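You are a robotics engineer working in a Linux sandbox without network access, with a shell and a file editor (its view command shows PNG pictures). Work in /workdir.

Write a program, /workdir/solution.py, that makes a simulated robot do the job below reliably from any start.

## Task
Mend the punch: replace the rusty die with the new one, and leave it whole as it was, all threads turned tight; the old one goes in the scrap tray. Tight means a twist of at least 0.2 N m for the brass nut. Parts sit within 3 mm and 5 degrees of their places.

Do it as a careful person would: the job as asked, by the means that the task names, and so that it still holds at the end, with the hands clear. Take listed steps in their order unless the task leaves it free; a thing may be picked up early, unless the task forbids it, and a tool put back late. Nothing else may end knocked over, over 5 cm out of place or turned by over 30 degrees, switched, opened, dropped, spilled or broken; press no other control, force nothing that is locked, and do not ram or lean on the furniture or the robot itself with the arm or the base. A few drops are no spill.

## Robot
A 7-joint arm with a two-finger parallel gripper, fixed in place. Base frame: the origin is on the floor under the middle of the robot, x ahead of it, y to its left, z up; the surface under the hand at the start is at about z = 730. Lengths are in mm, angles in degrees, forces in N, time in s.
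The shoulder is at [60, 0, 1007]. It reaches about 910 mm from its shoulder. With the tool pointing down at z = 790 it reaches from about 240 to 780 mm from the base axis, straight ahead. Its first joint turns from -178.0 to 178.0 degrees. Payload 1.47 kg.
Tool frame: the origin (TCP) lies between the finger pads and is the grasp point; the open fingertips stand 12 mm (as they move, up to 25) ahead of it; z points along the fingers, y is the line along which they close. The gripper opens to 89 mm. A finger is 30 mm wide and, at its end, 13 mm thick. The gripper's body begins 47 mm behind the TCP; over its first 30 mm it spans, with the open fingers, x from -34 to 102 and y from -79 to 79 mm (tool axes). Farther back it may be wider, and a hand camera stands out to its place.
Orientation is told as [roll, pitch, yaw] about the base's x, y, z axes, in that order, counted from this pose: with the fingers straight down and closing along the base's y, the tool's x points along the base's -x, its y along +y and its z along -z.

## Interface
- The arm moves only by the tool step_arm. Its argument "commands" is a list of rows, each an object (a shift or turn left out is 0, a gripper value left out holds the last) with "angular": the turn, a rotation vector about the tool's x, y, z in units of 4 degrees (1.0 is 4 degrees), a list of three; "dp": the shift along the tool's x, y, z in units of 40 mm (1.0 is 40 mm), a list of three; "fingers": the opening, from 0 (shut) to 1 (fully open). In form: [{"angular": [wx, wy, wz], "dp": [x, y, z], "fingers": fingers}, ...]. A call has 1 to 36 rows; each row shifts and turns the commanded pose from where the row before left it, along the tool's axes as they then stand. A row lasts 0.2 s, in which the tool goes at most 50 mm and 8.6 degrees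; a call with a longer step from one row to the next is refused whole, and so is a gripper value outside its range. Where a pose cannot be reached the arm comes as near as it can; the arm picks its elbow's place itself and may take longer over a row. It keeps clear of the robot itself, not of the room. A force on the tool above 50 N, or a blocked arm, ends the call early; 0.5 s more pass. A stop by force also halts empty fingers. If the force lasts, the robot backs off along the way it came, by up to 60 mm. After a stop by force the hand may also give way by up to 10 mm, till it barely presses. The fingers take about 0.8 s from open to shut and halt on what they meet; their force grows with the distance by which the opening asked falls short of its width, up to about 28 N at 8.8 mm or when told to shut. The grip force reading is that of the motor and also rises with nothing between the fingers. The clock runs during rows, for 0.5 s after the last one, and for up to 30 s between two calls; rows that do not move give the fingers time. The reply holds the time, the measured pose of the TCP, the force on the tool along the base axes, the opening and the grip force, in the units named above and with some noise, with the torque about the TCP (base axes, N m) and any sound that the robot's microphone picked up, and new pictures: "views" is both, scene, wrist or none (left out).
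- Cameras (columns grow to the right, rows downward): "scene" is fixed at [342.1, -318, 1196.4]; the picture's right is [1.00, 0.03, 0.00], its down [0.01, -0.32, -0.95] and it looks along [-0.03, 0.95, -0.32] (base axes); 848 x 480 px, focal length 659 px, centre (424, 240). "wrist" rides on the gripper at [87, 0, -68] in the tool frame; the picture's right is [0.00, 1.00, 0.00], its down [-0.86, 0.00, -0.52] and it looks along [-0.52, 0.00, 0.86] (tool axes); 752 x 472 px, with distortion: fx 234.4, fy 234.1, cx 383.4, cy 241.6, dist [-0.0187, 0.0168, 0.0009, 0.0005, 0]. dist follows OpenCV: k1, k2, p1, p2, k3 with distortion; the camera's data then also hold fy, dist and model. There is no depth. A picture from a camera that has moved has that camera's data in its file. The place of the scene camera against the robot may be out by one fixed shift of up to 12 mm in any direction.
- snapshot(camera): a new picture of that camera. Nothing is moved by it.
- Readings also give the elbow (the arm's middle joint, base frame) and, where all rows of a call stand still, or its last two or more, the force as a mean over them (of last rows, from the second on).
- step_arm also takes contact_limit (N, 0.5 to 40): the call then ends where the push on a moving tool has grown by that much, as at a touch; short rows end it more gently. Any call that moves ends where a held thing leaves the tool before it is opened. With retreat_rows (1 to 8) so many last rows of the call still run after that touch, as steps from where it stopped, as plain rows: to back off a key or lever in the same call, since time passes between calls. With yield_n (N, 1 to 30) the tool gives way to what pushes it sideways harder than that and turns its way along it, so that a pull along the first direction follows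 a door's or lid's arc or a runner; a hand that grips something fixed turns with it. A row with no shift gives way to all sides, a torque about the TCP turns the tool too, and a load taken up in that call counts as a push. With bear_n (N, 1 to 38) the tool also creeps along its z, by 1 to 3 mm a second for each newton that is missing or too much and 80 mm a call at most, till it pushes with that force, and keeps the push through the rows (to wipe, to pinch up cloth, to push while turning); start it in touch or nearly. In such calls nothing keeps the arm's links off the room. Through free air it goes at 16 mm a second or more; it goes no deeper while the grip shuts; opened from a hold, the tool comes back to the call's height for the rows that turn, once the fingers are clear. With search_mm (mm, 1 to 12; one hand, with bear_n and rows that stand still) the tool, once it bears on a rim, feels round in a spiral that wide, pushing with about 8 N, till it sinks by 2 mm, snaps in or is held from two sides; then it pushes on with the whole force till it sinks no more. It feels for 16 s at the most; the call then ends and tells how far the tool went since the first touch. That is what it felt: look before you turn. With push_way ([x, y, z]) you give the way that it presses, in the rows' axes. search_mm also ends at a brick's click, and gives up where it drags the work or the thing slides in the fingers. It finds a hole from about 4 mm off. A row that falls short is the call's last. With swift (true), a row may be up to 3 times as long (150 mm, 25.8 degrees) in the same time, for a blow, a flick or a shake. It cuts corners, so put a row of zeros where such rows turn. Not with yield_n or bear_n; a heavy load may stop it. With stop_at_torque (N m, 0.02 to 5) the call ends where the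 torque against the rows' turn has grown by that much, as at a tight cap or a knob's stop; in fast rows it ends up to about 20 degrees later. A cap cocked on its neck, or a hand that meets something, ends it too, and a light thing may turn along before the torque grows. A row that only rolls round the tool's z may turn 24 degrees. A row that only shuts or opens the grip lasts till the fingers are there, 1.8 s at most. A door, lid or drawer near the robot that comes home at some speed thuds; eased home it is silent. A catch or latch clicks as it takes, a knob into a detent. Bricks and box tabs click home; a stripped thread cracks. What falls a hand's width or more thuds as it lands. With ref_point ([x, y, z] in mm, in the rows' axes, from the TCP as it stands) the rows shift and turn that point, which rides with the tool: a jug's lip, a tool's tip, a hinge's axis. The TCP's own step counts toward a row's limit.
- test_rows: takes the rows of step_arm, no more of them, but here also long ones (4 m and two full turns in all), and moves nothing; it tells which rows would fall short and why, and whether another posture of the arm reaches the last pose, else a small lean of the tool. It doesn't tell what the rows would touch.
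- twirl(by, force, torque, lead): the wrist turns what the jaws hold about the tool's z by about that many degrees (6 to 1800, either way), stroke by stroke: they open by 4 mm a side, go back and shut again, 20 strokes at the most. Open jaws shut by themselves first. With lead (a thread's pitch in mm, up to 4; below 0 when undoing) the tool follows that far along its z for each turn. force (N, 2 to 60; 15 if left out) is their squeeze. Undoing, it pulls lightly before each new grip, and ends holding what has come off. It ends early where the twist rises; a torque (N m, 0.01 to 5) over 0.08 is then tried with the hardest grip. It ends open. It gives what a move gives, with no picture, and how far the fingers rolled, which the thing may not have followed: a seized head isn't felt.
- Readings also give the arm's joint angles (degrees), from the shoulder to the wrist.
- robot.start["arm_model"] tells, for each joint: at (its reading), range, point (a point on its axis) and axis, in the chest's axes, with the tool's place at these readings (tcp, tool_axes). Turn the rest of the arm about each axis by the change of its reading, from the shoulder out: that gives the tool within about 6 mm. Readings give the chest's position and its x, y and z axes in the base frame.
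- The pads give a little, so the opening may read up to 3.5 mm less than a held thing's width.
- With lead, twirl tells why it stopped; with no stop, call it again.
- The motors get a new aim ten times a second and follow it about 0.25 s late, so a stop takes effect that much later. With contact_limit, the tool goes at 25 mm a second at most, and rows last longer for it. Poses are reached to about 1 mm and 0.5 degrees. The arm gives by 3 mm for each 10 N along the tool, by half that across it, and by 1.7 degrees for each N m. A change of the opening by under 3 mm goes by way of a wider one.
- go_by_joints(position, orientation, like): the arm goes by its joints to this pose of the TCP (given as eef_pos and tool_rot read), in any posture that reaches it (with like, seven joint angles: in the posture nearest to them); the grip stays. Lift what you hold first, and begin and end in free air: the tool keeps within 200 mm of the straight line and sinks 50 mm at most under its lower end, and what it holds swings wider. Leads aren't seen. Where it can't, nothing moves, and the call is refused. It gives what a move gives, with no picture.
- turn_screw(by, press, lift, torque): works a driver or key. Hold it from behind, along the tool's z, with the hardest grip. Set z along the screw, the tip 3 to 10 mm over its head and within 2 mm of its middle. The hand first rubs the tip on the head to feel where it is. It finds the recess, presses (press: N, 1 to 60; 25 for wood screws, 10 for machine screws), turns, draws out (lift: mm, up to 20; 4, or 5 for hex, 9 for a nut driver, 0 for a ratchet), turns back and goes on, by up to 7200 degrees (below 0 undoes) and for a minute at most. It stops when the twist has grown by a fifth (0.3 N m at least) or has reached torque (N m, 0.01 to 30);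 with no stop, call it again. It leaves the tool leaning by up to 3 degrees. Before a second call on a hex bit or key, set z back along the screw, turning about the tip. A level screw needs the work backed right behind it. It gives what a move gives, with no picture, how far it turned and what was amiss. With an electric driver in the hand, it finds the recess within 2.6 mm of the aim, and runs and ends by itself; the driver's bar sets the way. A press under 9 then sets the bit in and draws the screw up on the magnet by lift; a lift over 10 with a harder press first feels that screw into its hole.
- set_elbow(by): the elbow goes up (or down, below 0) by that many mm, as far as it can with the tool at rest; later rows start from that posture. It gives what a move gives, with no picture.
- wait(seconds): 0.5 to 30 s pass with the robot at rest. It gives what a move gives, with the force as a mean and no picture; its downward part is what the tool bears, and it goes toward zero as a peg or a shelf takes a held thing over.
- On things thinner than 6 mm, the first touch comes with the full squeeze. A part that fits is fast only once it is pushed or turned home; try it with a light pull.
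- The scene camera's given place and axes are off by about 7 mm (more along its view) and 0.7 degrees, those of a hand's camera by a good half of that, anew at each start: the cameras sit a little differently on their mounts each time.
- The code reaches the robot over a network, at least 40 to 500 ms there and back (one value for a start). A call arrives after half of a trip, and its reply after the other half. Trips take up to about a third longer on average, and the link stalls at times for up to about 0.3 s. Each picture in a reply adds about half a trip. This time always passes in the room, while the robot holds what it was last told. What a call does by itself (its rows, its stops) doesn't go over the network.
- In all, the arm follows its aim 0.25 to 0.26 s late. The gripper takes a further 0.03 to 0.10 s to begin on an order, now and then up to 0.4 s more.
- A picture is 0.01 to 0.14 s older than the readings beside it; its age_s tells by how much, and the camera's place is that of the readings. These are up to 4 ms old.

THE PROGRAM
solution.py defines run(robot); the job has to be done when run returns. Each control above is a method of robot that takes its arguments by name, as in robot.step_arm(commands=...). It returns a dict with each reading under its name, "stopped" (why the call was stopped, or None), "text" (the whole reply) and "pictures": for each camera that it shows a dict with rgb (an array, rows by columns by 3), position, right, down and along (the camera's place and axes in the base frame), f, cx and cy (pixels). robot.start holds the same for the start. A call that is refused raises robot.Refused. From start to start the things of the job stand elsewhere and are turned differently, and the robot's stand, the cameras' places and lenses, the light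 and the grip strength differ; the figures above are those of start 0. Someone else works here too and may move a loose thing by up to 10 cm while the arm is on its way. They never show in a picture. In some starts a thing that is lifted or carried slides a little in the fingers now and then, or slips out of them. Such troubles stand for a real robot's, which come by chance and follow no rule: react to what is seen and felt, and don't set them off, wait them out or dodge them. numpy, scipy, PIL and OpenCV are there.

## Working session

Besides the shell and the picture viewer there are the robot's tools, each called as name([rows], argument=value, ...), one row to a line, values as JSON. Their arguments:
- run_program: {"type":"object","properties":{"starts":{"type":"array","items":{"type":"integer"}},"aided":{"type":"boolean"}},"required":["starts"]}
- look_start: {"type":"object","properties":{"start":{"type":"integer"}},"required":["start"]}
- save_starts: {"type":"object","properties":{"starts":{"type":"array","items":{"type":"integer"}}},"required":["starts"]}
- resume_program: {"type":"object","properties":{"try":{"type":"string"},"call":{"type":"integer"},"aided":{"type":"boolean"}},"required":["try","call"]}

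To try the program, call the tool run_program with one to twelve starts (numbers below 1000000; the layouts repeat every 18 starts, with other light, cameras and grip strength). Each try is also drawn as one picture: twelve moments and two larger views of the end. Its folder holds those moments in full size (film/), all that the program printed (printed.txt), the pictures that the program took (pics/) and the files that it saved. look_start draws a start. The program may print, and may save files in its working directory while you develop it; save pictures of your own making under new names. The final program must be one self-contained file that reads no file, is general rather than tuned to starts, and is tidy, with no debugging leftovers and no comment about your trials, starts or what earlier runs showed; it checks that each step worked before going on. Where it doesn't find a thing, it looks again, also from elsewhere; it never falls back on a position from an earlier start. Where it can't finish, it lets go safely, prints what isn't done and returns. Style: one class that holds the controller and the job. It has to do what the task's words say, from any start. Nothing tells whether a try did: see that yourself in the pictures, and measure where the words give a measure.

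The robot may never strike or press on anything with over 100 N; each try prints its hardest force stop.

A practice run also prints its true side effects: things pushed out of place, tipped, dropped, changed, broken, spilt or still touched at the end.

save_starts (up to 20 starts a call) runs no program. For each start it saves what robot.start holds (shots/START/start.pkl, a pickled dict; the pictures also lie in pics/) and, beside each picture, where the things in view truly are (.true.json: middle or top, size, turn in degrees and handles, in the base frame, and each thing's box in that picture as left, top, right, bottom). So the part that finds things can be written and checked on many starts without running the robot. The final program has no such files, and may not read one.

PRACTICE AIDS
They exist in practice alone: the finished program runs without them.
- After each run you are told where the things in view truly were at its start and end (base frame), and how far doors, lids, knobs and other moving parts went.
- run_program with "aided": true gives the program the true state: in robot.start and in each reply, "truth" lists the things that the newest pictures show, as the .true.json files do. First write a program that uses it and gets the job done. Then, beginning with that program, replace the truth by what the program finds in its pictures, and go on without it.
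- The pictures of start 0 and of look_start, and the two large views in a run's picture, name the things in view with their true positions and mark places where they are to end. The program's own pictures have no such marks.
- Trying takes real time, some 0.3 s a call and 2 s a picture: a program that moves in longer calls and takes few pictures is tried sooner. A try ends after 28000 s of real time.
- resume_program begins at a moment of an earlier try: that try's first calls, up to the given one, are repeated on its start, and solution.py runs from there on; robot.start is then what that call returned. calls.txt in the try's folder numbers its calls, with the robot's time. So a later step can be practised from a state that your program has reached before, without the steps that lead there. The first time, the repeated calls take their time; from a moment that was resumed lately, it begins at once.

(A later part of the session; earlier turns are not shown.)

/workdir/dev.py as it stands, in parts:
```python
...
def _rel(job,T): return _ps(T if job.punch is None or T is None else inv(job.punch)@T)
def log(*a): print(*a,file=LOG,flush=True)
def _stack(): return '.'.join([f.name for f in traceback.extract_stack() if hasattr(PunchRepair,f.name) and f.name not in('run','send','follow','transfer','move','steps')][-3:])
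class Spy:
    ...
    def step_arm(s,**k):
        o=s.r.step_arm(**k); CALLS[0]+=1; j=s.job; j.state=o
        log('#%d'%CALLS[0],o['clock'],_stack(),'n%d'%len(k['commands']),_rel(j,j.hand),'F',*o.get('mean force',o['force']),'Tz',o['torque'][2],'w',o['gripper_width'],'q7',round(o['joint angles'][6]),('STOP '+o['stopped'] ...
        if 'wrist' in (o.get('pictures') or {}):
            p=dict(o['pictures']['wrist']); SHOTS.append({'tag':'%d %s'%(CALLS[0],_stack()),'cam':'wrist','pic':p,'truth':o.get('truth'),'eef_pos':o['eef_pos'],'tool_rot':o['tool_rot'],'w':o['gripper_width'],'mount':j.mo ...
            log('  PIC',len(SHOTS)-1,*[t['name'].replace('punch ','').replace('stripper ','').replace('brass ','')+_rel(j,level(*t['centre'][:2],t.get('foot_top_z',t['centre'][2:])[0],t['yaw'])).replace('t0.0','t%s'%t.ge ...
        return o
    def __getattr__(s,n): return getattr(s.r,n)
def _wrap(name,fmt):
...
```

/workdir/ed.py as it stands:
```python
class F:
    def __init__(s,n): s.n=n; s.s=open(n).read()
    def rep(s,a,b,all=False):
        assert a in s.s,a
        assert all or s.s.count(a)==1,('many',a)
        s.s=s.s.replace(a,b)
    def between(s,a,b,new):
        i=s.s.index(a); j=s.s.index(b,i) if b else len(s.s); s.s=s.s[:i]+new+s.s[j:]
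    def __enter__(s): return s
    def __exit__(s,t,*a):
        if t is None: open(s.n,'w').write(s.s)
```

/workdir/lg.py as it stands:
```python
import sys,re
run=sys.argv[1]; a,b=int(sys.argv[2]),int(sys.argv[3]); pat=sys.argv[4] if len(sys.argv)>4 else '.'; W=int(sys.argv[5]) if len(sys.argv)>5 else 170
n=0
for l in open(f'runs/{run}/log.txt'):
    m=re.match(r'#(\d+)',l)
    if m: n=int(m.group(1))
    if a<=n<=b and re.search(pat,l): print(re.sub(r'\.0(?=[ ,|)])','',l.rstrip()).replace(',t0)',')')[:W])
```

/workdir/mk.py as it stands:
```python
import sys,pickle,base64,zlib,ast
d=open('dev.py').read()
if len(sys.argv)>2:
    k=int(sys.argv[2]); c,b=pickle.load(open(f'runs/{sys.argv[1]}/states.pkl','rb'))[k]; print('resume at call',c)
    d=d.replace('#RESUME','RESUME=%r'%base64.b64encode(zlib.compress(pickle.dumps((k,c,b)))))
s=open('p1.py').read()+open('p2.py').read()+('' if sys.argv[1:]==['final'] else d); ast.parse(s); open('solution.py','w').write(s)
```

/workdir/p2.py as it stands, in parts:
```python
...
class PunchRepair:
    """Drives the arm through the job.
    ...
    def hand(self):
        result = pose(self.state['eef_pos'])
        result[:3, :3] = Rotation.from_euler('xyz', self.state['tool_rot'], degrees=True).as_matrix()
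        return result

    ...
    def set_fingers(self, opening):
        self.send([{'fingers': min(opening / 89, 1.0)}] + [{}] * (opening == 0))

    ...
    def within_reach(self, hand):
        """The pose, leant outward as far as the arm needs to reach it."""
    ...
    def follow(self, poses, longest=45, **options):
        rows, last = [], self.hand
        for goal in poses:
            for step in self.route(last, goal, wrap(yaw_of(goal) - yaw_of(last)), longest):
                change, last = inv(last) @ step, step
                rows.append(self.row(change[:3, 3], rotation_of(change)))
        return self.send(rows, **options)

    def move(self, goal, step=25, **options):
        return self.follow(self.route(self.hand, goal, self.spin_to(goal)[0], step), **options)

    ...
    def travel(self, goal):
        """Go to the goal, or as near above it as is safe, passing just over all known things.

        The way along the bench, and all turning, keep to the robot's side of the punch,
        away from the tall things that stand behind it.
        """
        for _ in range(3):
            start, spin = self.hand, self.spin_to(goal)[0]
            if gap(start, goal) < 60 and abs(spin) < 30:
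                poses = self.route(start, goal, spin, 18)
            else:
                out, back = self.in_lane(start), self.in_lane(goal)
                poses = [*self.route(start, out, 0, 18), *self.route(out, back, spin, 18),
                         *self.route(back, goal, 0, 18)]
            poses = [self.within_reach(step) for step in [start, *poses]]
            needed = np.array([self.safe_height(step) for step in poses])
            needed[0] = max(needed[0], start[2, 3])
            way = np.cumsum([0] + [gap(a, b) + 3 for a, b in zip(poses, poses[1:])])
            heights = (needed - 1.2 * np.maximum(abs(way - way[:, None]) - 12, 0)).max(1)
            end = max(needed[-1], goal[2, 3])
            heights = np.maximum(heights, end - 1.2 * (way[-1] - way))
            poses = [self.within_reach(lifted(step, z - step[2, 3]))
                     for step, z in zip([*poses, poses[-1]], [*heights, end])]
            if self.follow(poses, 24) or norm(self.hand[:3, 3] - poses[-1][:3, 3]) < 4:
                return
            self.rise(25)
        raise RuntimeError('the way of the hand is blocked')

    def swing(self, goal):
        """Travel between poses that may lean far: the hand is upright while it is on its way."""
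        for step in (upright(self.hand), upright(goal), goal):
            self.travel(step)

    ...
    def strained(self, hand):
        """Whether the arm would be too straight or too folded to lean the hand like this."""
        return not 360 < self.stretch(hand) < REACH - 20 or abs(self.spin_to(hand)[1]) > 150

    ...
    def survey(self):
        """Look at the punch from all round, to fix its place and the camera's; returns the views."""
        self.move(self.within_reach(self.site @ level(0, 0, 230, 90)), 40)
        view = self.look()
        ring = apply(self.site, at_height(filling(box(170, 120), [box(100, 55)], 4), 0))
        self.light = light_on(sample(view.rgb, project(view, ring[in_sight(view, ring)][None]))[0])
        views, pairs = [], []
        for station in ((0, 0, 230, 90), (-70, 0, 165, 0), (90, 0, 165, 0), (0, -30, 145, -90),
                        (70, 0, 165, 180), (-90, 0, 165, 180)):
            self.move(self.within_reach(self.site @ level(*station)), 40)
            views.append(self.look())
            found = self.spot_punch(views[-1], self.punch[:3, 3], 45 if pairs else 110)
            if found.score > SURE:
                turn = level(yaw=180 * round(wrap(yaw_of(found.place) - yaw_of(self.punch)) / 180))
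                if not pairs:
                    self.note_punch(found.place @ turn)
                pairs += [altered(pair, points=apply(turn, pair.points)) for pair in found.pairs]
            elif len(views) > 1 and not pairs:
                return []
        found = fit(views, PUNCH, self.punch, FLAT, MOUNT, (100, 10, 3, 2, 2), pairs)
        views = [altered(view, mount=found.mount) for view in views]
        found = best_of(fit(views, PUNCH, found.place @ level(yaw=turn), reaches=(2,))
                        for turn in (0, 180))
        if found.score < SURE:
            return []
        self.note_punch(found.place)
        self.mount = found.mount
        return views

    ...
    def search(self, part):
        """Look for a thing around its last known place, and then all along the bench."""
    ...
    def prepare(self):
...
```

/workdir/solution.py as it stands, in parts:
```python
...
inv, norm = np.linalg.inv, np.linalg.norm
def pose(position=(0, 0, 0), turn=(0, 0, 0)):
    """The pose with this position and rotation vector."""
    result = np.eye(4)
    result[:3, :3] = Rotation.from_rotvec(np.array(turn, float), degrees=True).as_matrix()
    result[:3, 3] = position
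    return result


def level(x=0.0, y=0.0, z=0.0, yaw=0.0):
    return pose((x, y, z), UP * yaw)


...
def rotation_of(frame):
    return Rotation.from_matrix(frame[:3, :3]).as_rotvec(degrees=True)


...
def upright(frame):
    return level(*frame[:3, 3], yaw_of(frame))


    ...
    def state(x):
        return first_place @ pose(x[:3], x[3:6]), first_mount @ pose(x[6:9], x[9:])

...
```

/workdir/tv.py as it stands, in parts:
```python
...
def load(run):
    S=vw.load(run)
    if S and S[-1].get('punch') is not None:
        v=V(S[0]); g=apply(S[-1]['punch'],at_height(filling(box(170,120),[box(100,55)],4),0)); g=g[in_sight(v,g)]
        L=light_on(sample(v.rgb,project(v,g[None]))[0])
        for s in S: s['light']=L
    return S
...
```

```bash
cd /workdir && python lg.py 037_start7 352 385 . 170; python lg.py 037_start0 116 140 . 150 | grep -v "look n1"; python lg.py 037_start0 495 541 'PIC|INJ|heard|>' 200
```

```text
#352 732.8 approach.retrieve.take_as_it_lies n1 (-134.7,4,82.8|-120.4,t5.7) F -0.2 0.5 0.2 Tz 0.02 w 61.8 q7 51
#353 733.7 retrieve.take_as_it_lies.settle n1 (-133.5,3.2,82.7|-120.4,t5.3) F -0.7 -0.3 0.4 Tz -0.04 w 61.8 q7 51
#354 734.6 retrieve.take_as_it_lies.settle n1 (-134.8,3,83.4|-119.9,t5.2) F 0.4 -0.3 -0.1 Tz 0.02 w 61.8 q7 51
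#355 735.5 retrieve.take_as_it_lies.settle n1 (-133.4,4,83.4|-120.4,t5.7) F -0.3 -0.4 0.3 Tz -0.01 w 61.8 q7 51
#356 736.5 retrieve.take_as_it_lies.settle n1 (-135,3.2,82.9|-120.4,t5.2) F 0.3 1 -0.2 Tz -0.03 w 61.8 q7 51
#357 739.8 approach.retrieve.take_as_it_lies n13 (-130.5,0.7,33.3|-120.4,t5.7) F 0.2 0.6 -0.2 Tz -0.04 w 61.8 q7 50
#358 741.3 take_as_it_lies.close_on.set_fingers n2 (-130.6,0.7,33.4|-120.4,t5.7) F -0.09 -0.08 0.04 Tz -0.02 w 50 q7 50
#359 742.7 take_as_it_lies.lift_clear.rise n3 (-130.6,1,45|-120.4,t5.7) F 0 0.4 -2.8 Tz 0.02 w 50 q7 50
  > free_spot (-170,-10,30.4|90,t3)
#360 745.9 lay_down.swing.travel n4 (-130.4,0.5,68|-120.5,t0.2) F 0.2 -0.2 -2 Tz 0.01 w 50 q7 47
#361 753.7 lay_down.swing.travel n33 (-169.8,-9.7,67.9|90.1,t0.1) F 0.09 0.02 -3.18 Tz -0.01 w 50 q7 -146
#362 755 lay_down.swing.travel n3 (-170.1,-10.5,66.6|90,t3.2) F -0.2 -0.1 -2.3 Tz -0.02 w 50 q7 -145
#363 755.9 retrieve.lay_down.set_down n1 (-170.3,-10.5,66.6|90,t3.2) F -0.4 0.6 -3.3 Tz 0 w 50 q7 -145
#364 758.9 lay_down.set_down.lower n22 (-169.7,-9.6,29.3|90,t3) F -0.5 -0.2 -1.9 Tz 0.01 w 50 q7 -146 STOP row 11: touch
#365 760.1 set_down.let_go.set_fingers n1 (-169.8,-9.5,29.4|90.1,t3) F -0.13 0.04 -0.77 Tz 0 w 61.6 q7 -146
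#366 762.4 retrieve.lay_down.set_down n8 (-169.7,-11.2,65.5|90.1,t3) F 0.4 0.2 0 Tz -0.02 w 61.6 q7 -145
#367 763.8 retrieve.lay_down.travel n3 (-170.4,-11.5,65.2|90.1,t0.1) F 0.1 0.3 0.3 Tz 0.03 w 61.6 q7 -147
#368 765.1 retrieve.lay_down.set_fingers n1 (-170.3,-11.4,65.3|90.1,t0.1) F -0.07 0.03 -0.14 Tz 0.02 w 88.4 q7 -147
#369 768.3 search.look_around.travel n12 (-169.3,-19.8,175.8|90.1,t0.1) F 0.4 0.5 0.1 Tz 0.02 w 88.4 q7 -144
#370 769.2 search.look_around.look n1 (-169.3,-19.8,175.6|90.1,t0.2) F -0.01 0.45 -0.21 Tz 0.03 w 88.4 q7 -144
  PIC 41 head(-188.9,-88.9,0|-0.1) rusty die(-169.7,-9,0|-90.1)
#371 773.7 search.look_around.travel n17 (-168.8,-19.2,174.6|-0.2) F -0.3 -0.1 0.5 Tz 0 w 88.4 q7 -60
#372 774.6 search.look_around.look n1 (-168.8,-19.2,174.5|-0.2) F 0.08 -0.11 -0.46 Tz -0.02 w 88.4 q7 -60
  PIC 42 head(-188.9,-88.9,0|-0.1) rusty die(-169.7,-9,0|-90.1)
#373 778.9 search.look_around.travel n16 (-170.3,-20.1,175.7|-90.1,t0.1) F 0.1 -0.4 0.4 Tz 0.01 w 88.4 q7 24
#374 779.9 search.look_around.look n1 (-170.3,-20.3,175.3|-90,t0.2) F 0.07 0.11 -0.01 Tz 0.04 w 88.4 q7 24
  PIC 43 head(-188.9,-88.9,0|-0.1) rusty die(-169.7,-9,0|-90.1)
#375 782.8 search.look_around.travel n17 (-169.8,-19.7,164.4|-131.9,t0.1) F 0.8 0.8 -0.5 Tz -0.02 w 88.4 q7 63 STOP row 10: the arm was blocked (arm near the robot's body
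#376 784.5 look_around.travel.rise n5 (-169.8,-19.7,190.1|-131.9,t0.1) F 0.9 -0.5 0.5 Tz -0.02 w 88.4 q7 64
#377 786.3 search.look_around.travel n11 (-170.4,-19.7,189.7|-142.3,t0.1) F -0.1 -0.2 -0.8 Tz 0 w 88.4 q7 74 STOP row 5: the arm was blocked (arm near the robot's body)
#378 788 look_around.travel.rise n5 (-170.2,-19.7,215.3|-142.4,t0.1) F -0.3 0.1 0.3 Tz 0 w 88.4 q7 75
#379 791 search.look_around.travel n11 (-169.6,-19.6,195.6|-179.8,t0.2) F -0.2 -0.3 0.1 Tz 0.01 w 88.4 q7 111 STOP row 11: the arm was blocked (arm near the robot's body)
#380 792.7 look_around.travel.rise n5 (-170.3,-18.8,221|-179.8,t0.1) F 0.1 0.1 -0.5 Tz -0.02 w 88.4 q7 112
#381 793.6 withdraw.let_go.set_fingers n1 (-170.3,-19,220.8|-179.8,t0.2) F 0.01 0.1 -0.02 Tz 0 w 88.4 q7 112
#382 796.8 withdraw.rise n12 (-169.1,-19.4,281.2|-179.8,t0.1) F 0.1 -0.6 0.2 Tz 0.01 w 88.4 q7 114
#116 181.3 park.hover.travel n2 (-89.3,-99.5,102.8|78.8,t0.2) F 0.1 -0.8 -0.3 Tz 0.02 w 38.7 q7 -136
#117 182.5 park.hover.travel n1 (-89.4,-99.1,103|78.8,t0.2) F -0.07 0.23 -0.2 Tz -0.02 w 0 q7 -136
#118 183.5 take_off.recover.set_fingers n1 (-89.4,-99.1,103|78.8,t0.2) F -0.01 0.08 0.07 Tz -0.02 w 10 q7 -136
#119 185.3 take_off.recover.rise n6 (-88.9,-99.4,133.9|78.8,t0.2) F 0.1 0.1 -0.5 Tz 0.02 w 10 q7 -138
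  > recover the nut slipped out of the fingers
#120 186.9 take_off.pick.set_fingers n1 (-88.9,-99.3,133.8|78.8,t0.2) F 0.03 -0.02 -0.16 Tz 0 w 88.6 q7 -138
#121 188.8 search.look_around.travel n6 (-89.6,-99.6,173.7|90.1,t0.2) F -0.4 0.7 0.6 Tz 0.01 w 88.6 q7 -151
  PIC 7 nut(-86.2,-92.9,0|-122.1)
#123 194 search.look_around.travel n17 (-90.4,-99.7,176.2|0.2,t0.1) F 0.2 0.6 -0.1 Tz 0 w 88.6 q7 -60
  PIC 8 nut(-86.2,-92.9,0|-122.1)
#125 199.1 search.look_around.travel n17 (-88.4,-99.8,174.9|-90.1) F 0.1 0.3 -1.1 Tz 0 w 88.6 q7 30
  PIC 9 nut(-86.2,-92.9,0|-122.1)
#127 204 search.look_around.travel n16 (-90.2,-98.7,174.9|179.8) F 0.3 0.6 0.1 Tz -0.02 w 88.6 q7 120
  PIC 10 nut(-86.2,-92.9,0|-122.1)
  > look_around ('nut', '(-86.2,-93.3,-1|-135,t0.6)', 0.94)
#129 213.4 pick.approach.travel n10 (-86.9,-91.6,88.9|150.2,t0.1) F -0.3 -0.8 0.6 Tz -0.02 w 88.6 q7 154
  PIC 11 nut(-86.2,-92.9,0|-122.1)
  > resting_fit approach (-86.2,-93.5,0|-135) 0.94
  > approach ('nut', '(-86.2,-93.5,0|-135)')
#131 216 take_off.pick.set_fingers n1 (-86.7,-91.8,89.1|150.2) F 0.32 -0.03 -0.13 Tz 0.02 w 40.5 q7 154
#132 218.4 take_off.pick.settle n2 (-87.2,-94.1,44.3|150.2,t0.1) F 0.1 0.1 0.6 Tz -0.02 w 40.5 q7 158
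#133 219.2 take_off.pick.settle n1 (-85.9,-93.4,45.7|149.7) F -0.2 0.7 0 Tz 0 w 40.5 q7 158
#134 220.8 take_off.pick.lower n5 (-84.6,-94.3,26.7|150.2,t0.1) F 0.2 -0.4 0.4 Tz 0.01 w 40.5 q7 159
#135 222.3 pick.close_on.set_fingers n2 (-84.5,-94.4,26.7|150.2,t0.1) F 0.04 -0.21 0.08 Tz 0 w 0 q7 159
#136 223.3 take_off.recover.set_fingers n1 (-84.5,-94.4,26.7|150.2,t0.1) F -0.28 0.02 0.06 Tz -0.01 w 10 q7 159
#137 225.1 take_off.recover.rise n6 (-84.3,-94.4,58.5|150.2,t0.1) F 0.2 0.1 0 Tz 0.03 w 10 q7 156
  > recover the fingers missed the nut
#138 226.7 take_off.pick.set_fingers n1 (-84.8,-94.2,58.1|150.2,t0.1) F 0.05 0.26 -0.15 Tz 0.03 w 88.5 q7 156
#139 235 search.look_around.travel n36 (-84.3,-94.6,144.5|37.7,t0.2) F -0.2 0.3 -0.4 Tz 0.01 w 88.5 q7 -97
#140 237.4 search.look_around.travel n9 (-84.6,-94,172.4|90.1,t0.1) F -0.1 -0.8 -0.3 Tz -0.02 w 88.5 q7 -152
  > INJECT nut 10 13
#500 891.1 screw_on.travel n2 (49.8,0.9,164|29.9,t0.1) F 0.6 -0.5 0.4 Tz 0.02 w 38.2 q7 -74  heard: thud
  > recover the nut slipped out of the fingers
  PIC 49 die(0.2,0.2,22|-0.1) pad(-0.5,-0.5,40|-0.1) head(0.2,0.2,43|-0.1)
  PIC 50 die(0.2,0.2,22|-0.1) pad(-0.5,-0.5,40|-0.1) head(0.2,0.2,43|-0.1)
  PIC 51 die(0.2,0.2,22|-0.1) pad(-0.5,-0.5,40|-0.1) head(0.2,0.2,43|-0.1)
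  PIC 52 die(0.2,0.2,22|-0.1) pad(-0.5,-0.5,40|-0.1) head(0.2,0.2,43|-0.1)
  > look_around ('nut', 'None', 0)
  PIC 53
  PIC 54
  PIC 55
  PIC 56
  > look_around ('nut', 'None', 0)
  PIC 57
  PIC 58
  PIC 59
  PIC 60
  > look_around ('nut', 'None', 0)
  PIC 61 die(0.2,0.2,22|-0.1) pad(-0.5,-0.5,40|-0.1) head(0.2,0.2,43|-0.1) nut(-50,1,66|150.9)
  PIC 62 die(0.2,0.2,22|-0.1) pad(-0.5,-0.5,40|-0.1) head(0.2,0.2,43|-0.1) nut(-50,1,66|150.9)
  PIC 63 die(0.2,0.2,22|-0.1) pad(-0.5,-0.5,40|-0.1) head(0.2,0.2,43|-0.1) nut(-50,1,66|150.9)
  PIC 64 die(0.2,0.2,22|-0.1) pad(-0.5,-0.5,40|-0.1) head(0.2,0.2,43|-0.1) nut(-50,1,66|150.9)
  > look_around ('nut', 'None', 0)
```

View /workdir/runs/037_start7/film.png

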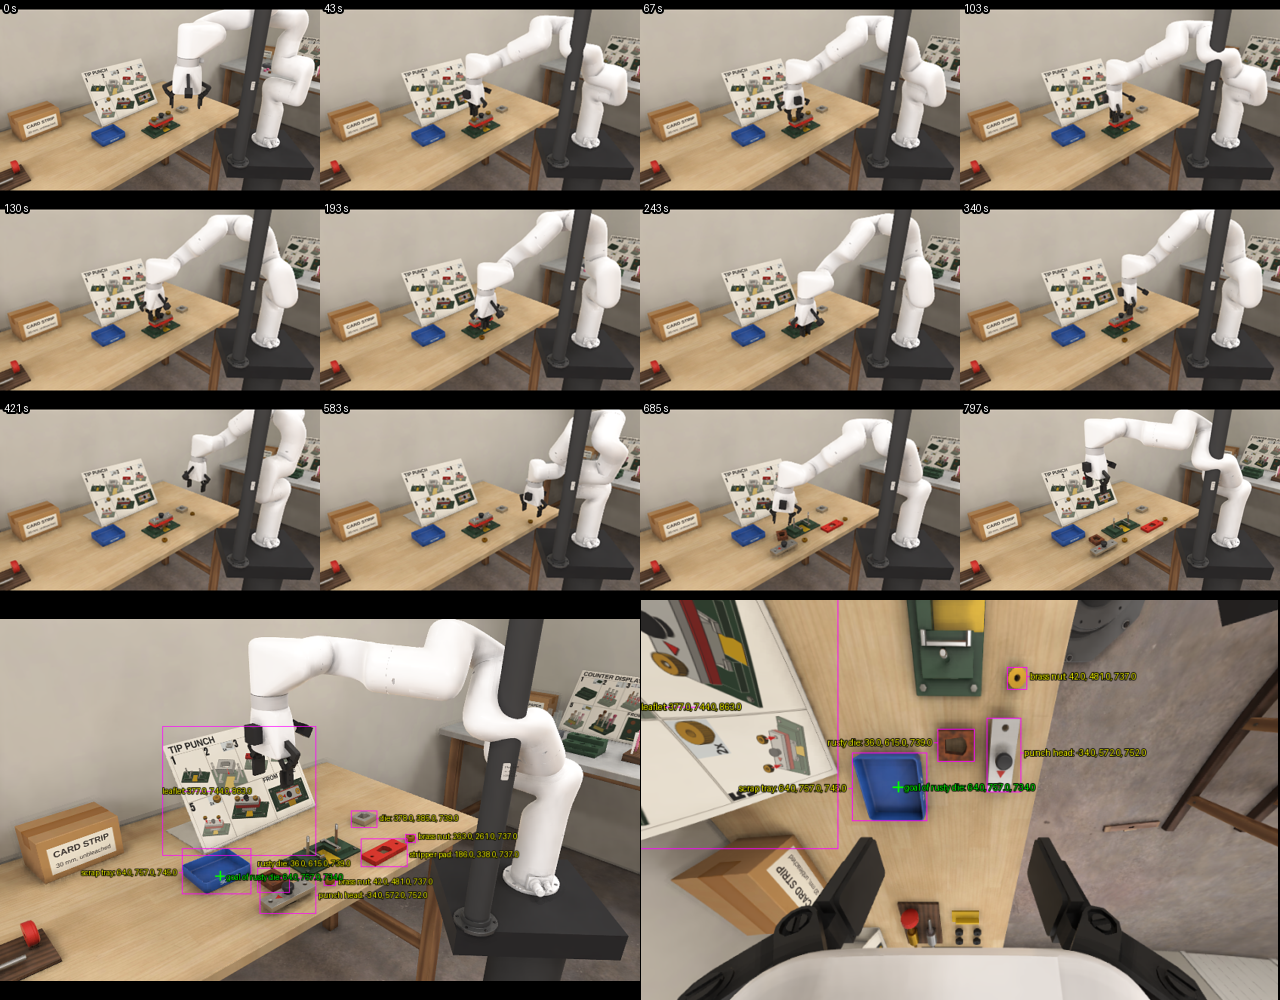

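```bash
cd /workdir && ls runs/037_start7 runs/037_start7/pics | head -30; sed -n '1,3p;375p' runs/037_start7/calls.txt | cut -c1-600; python - <<'EOF'
import pickle,numpy as np
for s in (1000,1007,1003):
    d=pickle.load(open(f'shots/{s}/start.pkl','rb')); print(d['joint angles'],d['elbow'],d['eef_pos'],d['pictures']['scene']['position'])
print(d['arm_model']); print(d['text'])
EOF
python - <<'EOF'
import pickle,numpy as np
S=pickle.load(open('/workdir/runs/037_start0/shots.pkl','rb'))
for i in range(49,65): print(i,[(t['centre'],t.get('tilt')) for t in S[i]['truth'] if 'nut' in t['name']])
EOF
```

```text
runs/037_start7:
calls.txt
film
film.png
log.txt
map.png
pics
printed.txt
shots.pkl
solution.py
states.pkl

runs/037_start7/pics:
000_scene.json
000_scene.png
000_wrist.json
000_wrist.png
002_wrist.json
002_wrist.png
005_wrist.json
005_wrist.png
008_wrist.json
008_wrist.png
010_wrist.json
010_wrist.png
013_wrist.json
013_wrist.png
016_wrist.json
016_wrist.png
018_wrist.json
1 5.0 s step_arm
2 6.7 s step_arm
3 7.7 s step_arm
375 782.8 s step_arm
[84.4, -36.8, -47.0, 120.6, -26.0, 86.8, -134.7] [83.1, -148.6, 1267.0] [404.8, 125.5, 1067.0] [ 119.   783.  1478.2]
[91.3, 2.7, 0.7, 99.0, 0.0, 78.3, -87.9] [55.4, 65.9, 1295.8] [42.1, 493.0, 1056.6] [-520.   638.  1096.4]
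[53.9, -30.9, 0.0, 137.3, 0.0, 73.6, -126.2] [-0.9, -84.7, 1285.1] [249.5, 259.0, 1016.3] [ 303.5 -408.6 1204.1]
{'at': [53.85, -30.89, -0.04, 137.29, -0.02, 73.6, -126.19], 'range': [[-175.0, 175.0], [-116.0, 118.0], [-175.0, 175.0], [-3.0, 181.0], [-175.0, 175.0], [-95.0, 178.0], [-175.0, 175.0]], 'point': [[60.0, 0.0, 0.0], [60.0, 0.0, 0.0], [-28.7, -121.5, 251.5], [-2.1, -85.1, 278.4], [204.7, 197.8, 256.0], [204.7, 197.8, 256.0], [249.6, 259.1, 159.0]], 'axis': [[0.0, 0.0, 1.0], [-0.8075, 0.5899, 0.0], [-0.3028, -0.4145, 0.8582], [-0.8072, 0.5903, 0.0003], [0.5662, 0.7744, -0.2823], [-0.8073, 0.5902, -0.0001], [0.0001, 0.0, -1.0]], 'slides': [False, False, False, False, False, False, False], 'tcp': [249.6, 259.1, 9.2], 'tool_axes': [[-1.0, -0.0002, -0.0001], [-0.0002, 1.0, 0.0], [0.0001, 0.0, -1.0]]}
clock: 0.0
eef_pos: [249.5, 259.0, 1016.3]
tool_rot: [0.0, 0.0, 0.0]
force: [0.2, -0.7, -0.5]
torque: [0.04, 0.02, 0.0]
gripper_width: 88.9
finger_force: 0.0
joint angles: [53.9, -30.9, 0.0, 137.3, 0.0, 73.6, -126.2]
elbow: [-0.9, -84.7, 1285.1]
chest position: [-0.2, -0.1, 1006.8]
chest axes: [[1.0, 0.0002, 0.0], [-0.0002, 1.0, 0.0], [0.0, 0.0, 1.0]]
49 [([269.0, 467.0, 804.0], 0), ([180.0, 104.0, 53.0], 0)]
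50 [([269.0, 467.0, 804.0], 0), ([180.0, 104.0, 53.0], 0)]
51 [([269.0, 467.0, 804.0], 0), ([180.0, 104.0, 53.0], 0)]
52 [([269.0, 467.0, 804.0], 0), ([180.0, 104.0, 53.0], 0)]
53 [([269.0, 467.0, 804.0], 0), ([180.0, 104.0, 53.0], 0)]
54 [([269.0, 467.0, 804.0], 0), ([180.0, 104.0, 53.0], 0)]
55 [([269.0, 467.0, 804.0], 0), ([180.0, 104.0, 53.0], 0)]
56 [([269.0, 467.0, 804.0], 0), ([180.0, 104.0, 53.0], 0)]
57 [([269.0, 467.0, 804.0], 0), ([180.0, 104.0, 53.0], 0)]
58 [([269.0, 467.0, 804.0], 0), ([180.0, 104.0, 53.0], 0)]
59 [([269.0, 467.0, 804.0], 0), ([180.0, 104.0, 53.0], 0)]
60 [([269.0, 467.0, 804.0], 0), ([180.0, 104.0, 53.0], 0)]
61 [([269.0, 467.0, 804.0], 0), ([180.0, 104.0, 53.0], 0)]
62 [([269.0, 467.0, 804.0], 0), ([180.0, 104.0, 53.0], 0)]
63 [([269.0, 467.0, 804.0], 0), ([180.0, 104.0, 53.0], 0)]
64 [([269.0, 467.0, 804.0], 0), ([180.0, 104.0, 53.0], 0)]
```

```bash
cd /workdir && cp exp.py exp_drop.py && cat > /tmp/e.py <<'EOF'
from ed import F
with F('p2.py') as f:
    f.rep("[{}] * (opening == 0))","[{}] * int(opening == 0))")
with F('dev.py') as f:
    f.rep("'q7',round(o['joint angles'][6]),","'q13',round(o['joint angles'][0]),round(o['joint angles'][2]),'q7',round(o['joint angles'][6]),")
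    f.rep("    def __getattr__(s,n)","""    def set_elbow(s,**k):
        o=s.r.set_elbow(**k); CALLS[0]+=1; j=s.job; j.state=o; log('#%d'%CALLS[0],o['clock'],_stack(),'ELBOW',k,_rel(j,j.hand),o['joint angles'],o['elbow'],o['stopped'],o['text'].split('clock')[0][:200]); return o
    def __getattr__(s,n)""")
EOF
PYTHONPATH=. python /tmp/e.py && cat > exp.py <<'EOF'

def _t(self):
    self.prepare()
    def rep(t): log('   ',t,self.state['joint angles'],self.state['elbow'])
    rep('prepared')
    for yaw,pitch in ((-84,-25),(-30,64),(0,16),(150,68),(90,68)):
        h=self.site@level(220,-40,120,yaw)@pose(turn=(0,pitch,0))
        if self.strained(h): log('strained'); continue
        self.swing(h); rep((yaw,pitch)); self.travel(upright(self.hand)); rep('up')
    for k in range(2):
        for yaw in (90,0,-90,180):
            try: self.travel(self.site@level(-170,-20,175,yaw)); rep(yaw)
            except RuntimeError as e: log(e)
        self.state=self.robot.set_elbow(by=100)
    self.state=self.robot.set_elbow(by=100)
    self.state=self.robot.set_elbow(by=-30)
    self.travel(self.site@level(170,-20,175,0)); rep('far')
    self.state=self.robot.set_elbow(by=100)
    log(self.state['text'])
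PunchRepair.steps=lambda self:[('t',lambda:_t(self))]
EOF
python mk.py && cat exp.py >> solution.py
```

```text
(no output)
```

run_program(starts=[7,1000])

```text
start 7: the program ran to its end; ended at 122 s after 42 calls; force stops 0; side effects: none; picture: runs/038_start7/film.png
truly, at the start (base frame, mm): die middle [378.0, 385.0, 739.0], turned -40.0 degrees; stripper pad middle [163.0, 502.0, 777.0], turned -45.0 degrees; punch head middle [163.0, 502.0, 795.0], turned -45.0 degrees; brass nut middle [127.0, 537.0, 803.0], turned -45.0 degrees; brass nut middle [198.0, 467.0, 803.0], turned -45.0 degrees; rusty die middle [163.0, 502.0, 761.0], turned -45.0 degrees; scrap tray top [64.0, 757.0, 734.0], turned -45.0 degrees
truly, at the end (base frame, mm): die middle [378.0, 385.0, 739.0], turned -40.0 degrees; stripper pad middle [163.0, 502.0, 777.0], turned -45.0 degrees; punch head middle [163.0, 502.0, 795.0], turned -45.0 degrees; brass nut middle [127.0, 537.0, 803.0], turned -45.0 degrees; brass nut middle [198.0, 467.0, 803.0], turned -45.0 degrees; rusty die middle [163.0, 502.0, 761.0], turned -45.0 degrees; scrap tray top [64.0, 757.0, 734.0], turned -45.0 degrees; leaflet middle [377.0, 744.0, 863.0], turned -41.0 degrees
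The punch has its new die, and the rusty one is in the scrap tray.

start 1000: the program ran to its end; ended at 118 s after 39 calls; force stops 0; side effects: none; picture: runs/038_start1000/film.png
truly, at the start (base frame, mm): die middle [524.0, 95.0, 739.0], turned 126.0 degrees; stripper pad middle [420.0, 240.0, 777.0], turned -90.0 degrees; punch head middle [420.0, 240.0, 795.0], turned -90.0 degrees; brass nut middle [420.0, 290.0, 803.0], turned -90.0 degrees; brass nut middle [420.0, 190.0, 803.0], turned -90.0 degrees; rusty die middle [420.0, 240.0, 761.0], turned -90.0 degrees; scrap tray top [530.0, 490.0, 734.0], turned -90.0 degrees; leaflet middle [739.0, 271.0, 863.0], turned -86.0 degrees
truly, at the end (base frame, mm): die middle [524.0, 95.0, 739.0], turned 126.0 degrees; stripper pad middle [420.0, 240.0, 777.0], turned -90.0 degrees; punch head middle [420.0, 240.0, 795.0], turned -90.0 degrees; brass nut middle [420.0, 290.0, 803.0], turned -90.0 degrees; brass nut middle [420.0, 190.0, 803.0], turned -90.0 degrees; rusty die middle [420.0, 240.0, 761.0], turned -90.0 degrees; scrap tray top [530.0, 490.0, 734.0], turned -90.0 degrees; leaflet middle [739.0, 271.0, 863.0], turned -86.0 degrees
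The punch has its new die, and the rusty one is in the scrap tray.
```

```bash
cd /workdir; for r in runs/038*; do echo $r; grep -E "^    |ELBOW|STOP|strained|blocked" $r/log.txt | cut -c1-260; done; tail -15 runs/038_start7/log.txt
```

```text
runs/038_start1000
    prepared [77.5, 11.2, -37.1, 118.3, 8.5, 53.1, 125.7] [111.4, 89.7, 1284.8]
    (-84, -25) [78.0, 8.4, -74.7, 133.6, 6.5, 69.6, -8.1] [122.7, 45.4, 1294.1]
    up [57.6, -29.5, -56.0, 154.5, -33.2, 48.2, 22.6] [32.9, -122.6, 1276.5]
strained
strained
    (150, 68) [44.4, 29.7, -18.1, 116.0, -25.3, 95.9, 155.8] [207.1, 120.6, 1237.2]
    up [34.6, -21.1, -32.3, 156.1, -16.5, 43.0, 136.3] [23.5, -59.7, 1294.5]
strained
    90 [66.0, 15.5, -17.2, 108.6, 5.8, 56.3, -133.7] [125.8, 109.2, 1276.8]
    0 [75.8, 17.3, -27.9, 107.7, 9.3, 57.4, -46.3] [115.4, 120.9, 1274.0]
    -90 [88.7, 20.0, -42.7, 107.8, 16.1, 58.2, 39.0] [97.9, 137.0, 1269.5]
    180 [102.1, 27.0, -59.3, 107.0, 26.5, 61.1, 122.0] [71.6, 161.2, 1258.4]
#28 80.3  ELBOW {'by': 100} (-170.5,-20.5,175.0|-180.0,t0.1) [84.9, 19.0, -38.1, 107.8, 13.7, 57.9, 130.9] [104.8, 129.3, 1271.8] None 
    90 [48.4, 15.1, 2.2, 108.3, -0.9, 56.4, -128.8] [142.7, 95.6, 1276.5]
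    0 [55.6, 15.5, -5.7, 107.8, 1.8, 57.1, -41.1] [136.7, 104.4, 1275.1]
    -90 [66.2, 16.0, -17.3, 108.0, 5.3, 56.8, 46.5] [126.6, 112.8, 1272.7]
    180 [77.6, 17.3, -30.0, 108.2, 10.4, 57.0, 133.0] [112.7, 123.7, 1272.0]
#34 104.1  ELBOW {'by': 100} (-170.1,-20.4,174.4|-180.0,t0.2) [77.6, 17.3, -30.0, 108.2, 10.4, 57.0, 133.0] [112.7, 123.7, 1272.0] None 
#35 105.1  ELBOW {'by': 100} (-170.1,-20.4,174.4|-180.0,t0.2) [77.6, 17.3, -30.0, 108.2, 10.4, 57.0, 133.0] [112.7, 123.7, 1272.0] None 
#36 106.7  ELBOW {'by': -30} (-170.5,-21.0,174.7|-180.0,t0.2) [107.6, 32.3, -67.4, 106.7, 33.5, 63.8, 117.5] [55.2, 180.4, 1244.1] None 
    far [74.4, -37.9, -58.8, 145.0, -36.2, 62.2, -49.4] [58.5, -163.7, 1254.7]
#39 117.5  ELBOW {'by': 100} (171.0,-20.5,174.4|0.0,t0.3) [23.2, -19.6, -11.6, 147.2, -4.5, 52.2, -75.1] [15.9, -28.8, 1302.0] None 
runs/038_start7
    prepared [136.2, 37.3, -62.6, 99.8, 35.9, 65.9, 108.2] [-51.4, 169.2, 1220.2]
    (-84, -25) [109.0, 26.2, -60.6, 117.5, 21.1, 76.7, -15.3] [54.9, 157.8, 1258.3]
    up [126.0, -12.9, -71.8, 142.4, -18.4, 43.0, 16.9] [129.7, -8.5, 1296.3]
strained
    (0, 16) [132.5, -41.0, -85.4, 141.9, -35.2, 47.2, -61.4] [227.6, -105.1, 1228.4]
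    up [137.4, -29.0, -82.3, 140.3, -38.0, 50.7, -52.6] [194.0, -51.9, 1268.0]
strained
    (90, 68) [46.0, 52.8, 6.6, 72.1, 3.3, 123.0, -171.2] [239.0, 196.4, 1141.2]
    up [40.0, -4.3, 14.1, 142.9, 1.7, 41.3, -172.0] [75.0, 28.9, 1303.1]
    90 [73.6, 32.5, 25.4, 85.9, -14.7, 64.9, -123.0] [93.2, 194.6, 1229.2]
    0 [85.5, 30.1, 9.8, 86.6, -5.5, 63.7, -39.0] [65.0, 192.7, 1231.5]
    -90 [97.4, 30.0, -5.5, 86.6, 2.9, 63.6, 46.4] [39.7, 191.5, 1235.7]
    180 [108.7, 31.2, -20.4, 86.7, 11.7, 64.1, 131.2] [14.4, 185.1, 1232.9]
#31 85.4  ELBOW {'by': 100} (-169.9,-20.1,175.0|179.8,t0.2) [108.7, 31.2, -20.4, 86.7, 11.7, 64.1, 131.1] [14.4, 185.1, 1232.9] None 
    90 [72.1, 32.8, 27.5, 85.9, -16.1, 65.5, -122.3] [97.3, 196.1, 1224.2]
    0 [84.2, 30.5, 11.4, 86.2, -6.3, 64.1, -38.3] [67.5, 193.6, 1230.1]
    -90 [96.4, 29.7, -4.5, 87.1, 2.6, 63.2, 46.2] [41.8, 189.9, 1235.2]
    180 [106.7, 30.8, -17.6, 86.7, 10.0, 63.8, 132.3] [19.1, 190.1, 1231.3]
#37 109.1  ELBOW {'by': 100} (-170.6,-20.4,174.8|179.8,t0.2) [106.6, 30.8, -17.6, 86.7, 10.0, 63.8, 132.3] [19.1, 190.1, 1231.3] None 
#38 110.1  ELBOW {'by': 100} (-170.6,-20.4,174.8|179.8,t0.2) [106.6, 30.8, -17.5, 86.7, 10.0, 63.8, 132.3] [19.1, 190.1, 1231.3] None 
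#39 111.6  ELBOW {'by': -30} (-169.8,-20.1,175.6|179.8,t0.2) [130.9, 41.2, -52.7, 85.4, 34.0, 70.1, 118.6] [-51.4, 191.6, 1203.4] None 
    far [103.7, -6.2, -42.4, 132.6, -5.8, 52.2, -70.2] [93.7, 15.3, 1301.3]
#42 122.1  ELBOW {'by': 100} (169.4,-20.3,176.4|0.2,t0.3) [103.7, -6.2, -42.4, 132.6, -5.8, 52.2, -70.2] [93.7, 15.3, 1301.3] None 
#41 121.1 travel n2 (169.4,-20.2,176.5|0.2,t0.3) F 0.0 0.4 -0.3 Tz -0.01 w 88.8 q13 104 -42 q7 -70 
    far [103.7, -6.2, -42.4, 132.6, -5.8, 52.2, -70.2] [93.7, 15.3, 1301.3]
#42 122.1  ELBOW {'by': 100} (169.4,-20.3,176.4|0.2,t0.3) [103.7, -6.2, -42.4, 132.6, -5.8, 52.2, -70.2] [93.7, 15.3, 1301.3] None 
clock: 122.1
eef_pos: [267.9, 367.4, 906.4]
tool_rot: [0.1, -0.3, -44.8]
force: [-0.4, -0.3, -0.2]
torque: [-0.01, -0.03, -0.02]
gripper_width: 88.8
finger_force: 0.1
joint angles: [103.7, -6.2, -42.4, 132.6, -5.8, 52.2, -70.2]
elbow: [93.7, 15.3, 1301.3]
out of reach, approached as far as the arm can: row 1
chest position: [-0.0, -0.1, 1007.0]
chest axes: [[1.0, 0.0, 0.0], [0.0, 1.0, 0.0], [0.0, 0.0, 1.0]]
```

```bash
cd /workdir && cat > /tmp/e.py <<'EOF'
from ed import F
with F('p2.py') as f:
    f.rep('''            if self.follow(poses, 24) or norm(self.hand[:3, 3] - poses[-1][:3, 3]) < 4:
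                return
''','''            stopped = not self.follow(poses, 24)
            self.raise_elbow()
            error = inv(self.hand) @ poses[-1]
            if not stopped or norm(error[:3, 3]) < 4 and norm(rotation_of(error)) < 5:
                return
''')
    f.rep('''    def swing(self, goal):''','''    def raise_elbow(self):
        """Bring the elbow back up when turns of the hand have swung it toward the robot's body."""
        if abs(self.state['joint angles'][2]) > 40 or 'blocked' in (self.state['stopped'] or ''):
            self.state = self.robot.set_elbow(by=150)

    def swing(self, goal):''')
    f.rep('''            self.move(self.within_reach(self.site @ level(*station)), 40)
''','''            self.move(self.within_reach(self.site @ level(*station)), 40)
            self.raise_elbow()
''')
EOF
PYTHONPATH=. python /tmp/e.py && python mk.py && cat exp_drop.py >> solution.py; cat > sr.py <<'EOF'
import sys,glob,re
for r in sorted(glob.glob(f'runs/{sys.argv[1]}*')):
    L=open(r+'/log.txt').read().split('\n'); P=open(r+'/printed.txt').read().strip().split('\n')
    q=[(int(m.group(1)),int(m.group(2))) for l in L for m in [re.search(r'q13 (\S+) (\S+)',l)] if m]
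    fm=max((sum(float(x)**2 for x in m.groups())**.5,l.split()[0]+l.split()[2]) for l in L for m in [re.search(r' F (\S+) (\S+) (\S+) Tz',l)] if m and 'braced' not in l)
    print('=====',r[5:],P[-1][:60],'| q1max',max(a for a,b in q),'q3',min(b for a,b in q),max(b for a,b in q),'elbow',sum('ELBOW' in l for l in L),'Fmax %.0f %s'%fm)
    out=''
    for l in L:
        if l.startswith('#'): n=l.split()[0]
        if '> recover' in l: out+='\n  %s %s:'%(n,l[12:].replace('slipped out of the fingers','slip'))
        elif '> look_around' in l: out+=' L'+re.sub(r"\.\d(?=[,|)])",'',l.split("', '")[1].replace("',",'')[:-1])
        elif '> best_grip' in l: out+=' G(t%s %s %s)'%(re.search(r',t([\d.]+)\)',l).group(1),re.search(r'\[.*\]',l).group(0),l.split('crowd ')[1][:-2])
        elif 'passed its' in l or 'blocked' in l: out+=' !!'+n+l[l.find('STOP'):][:70]
    print(out[1:])
EOF
```

```text
(no output)
```

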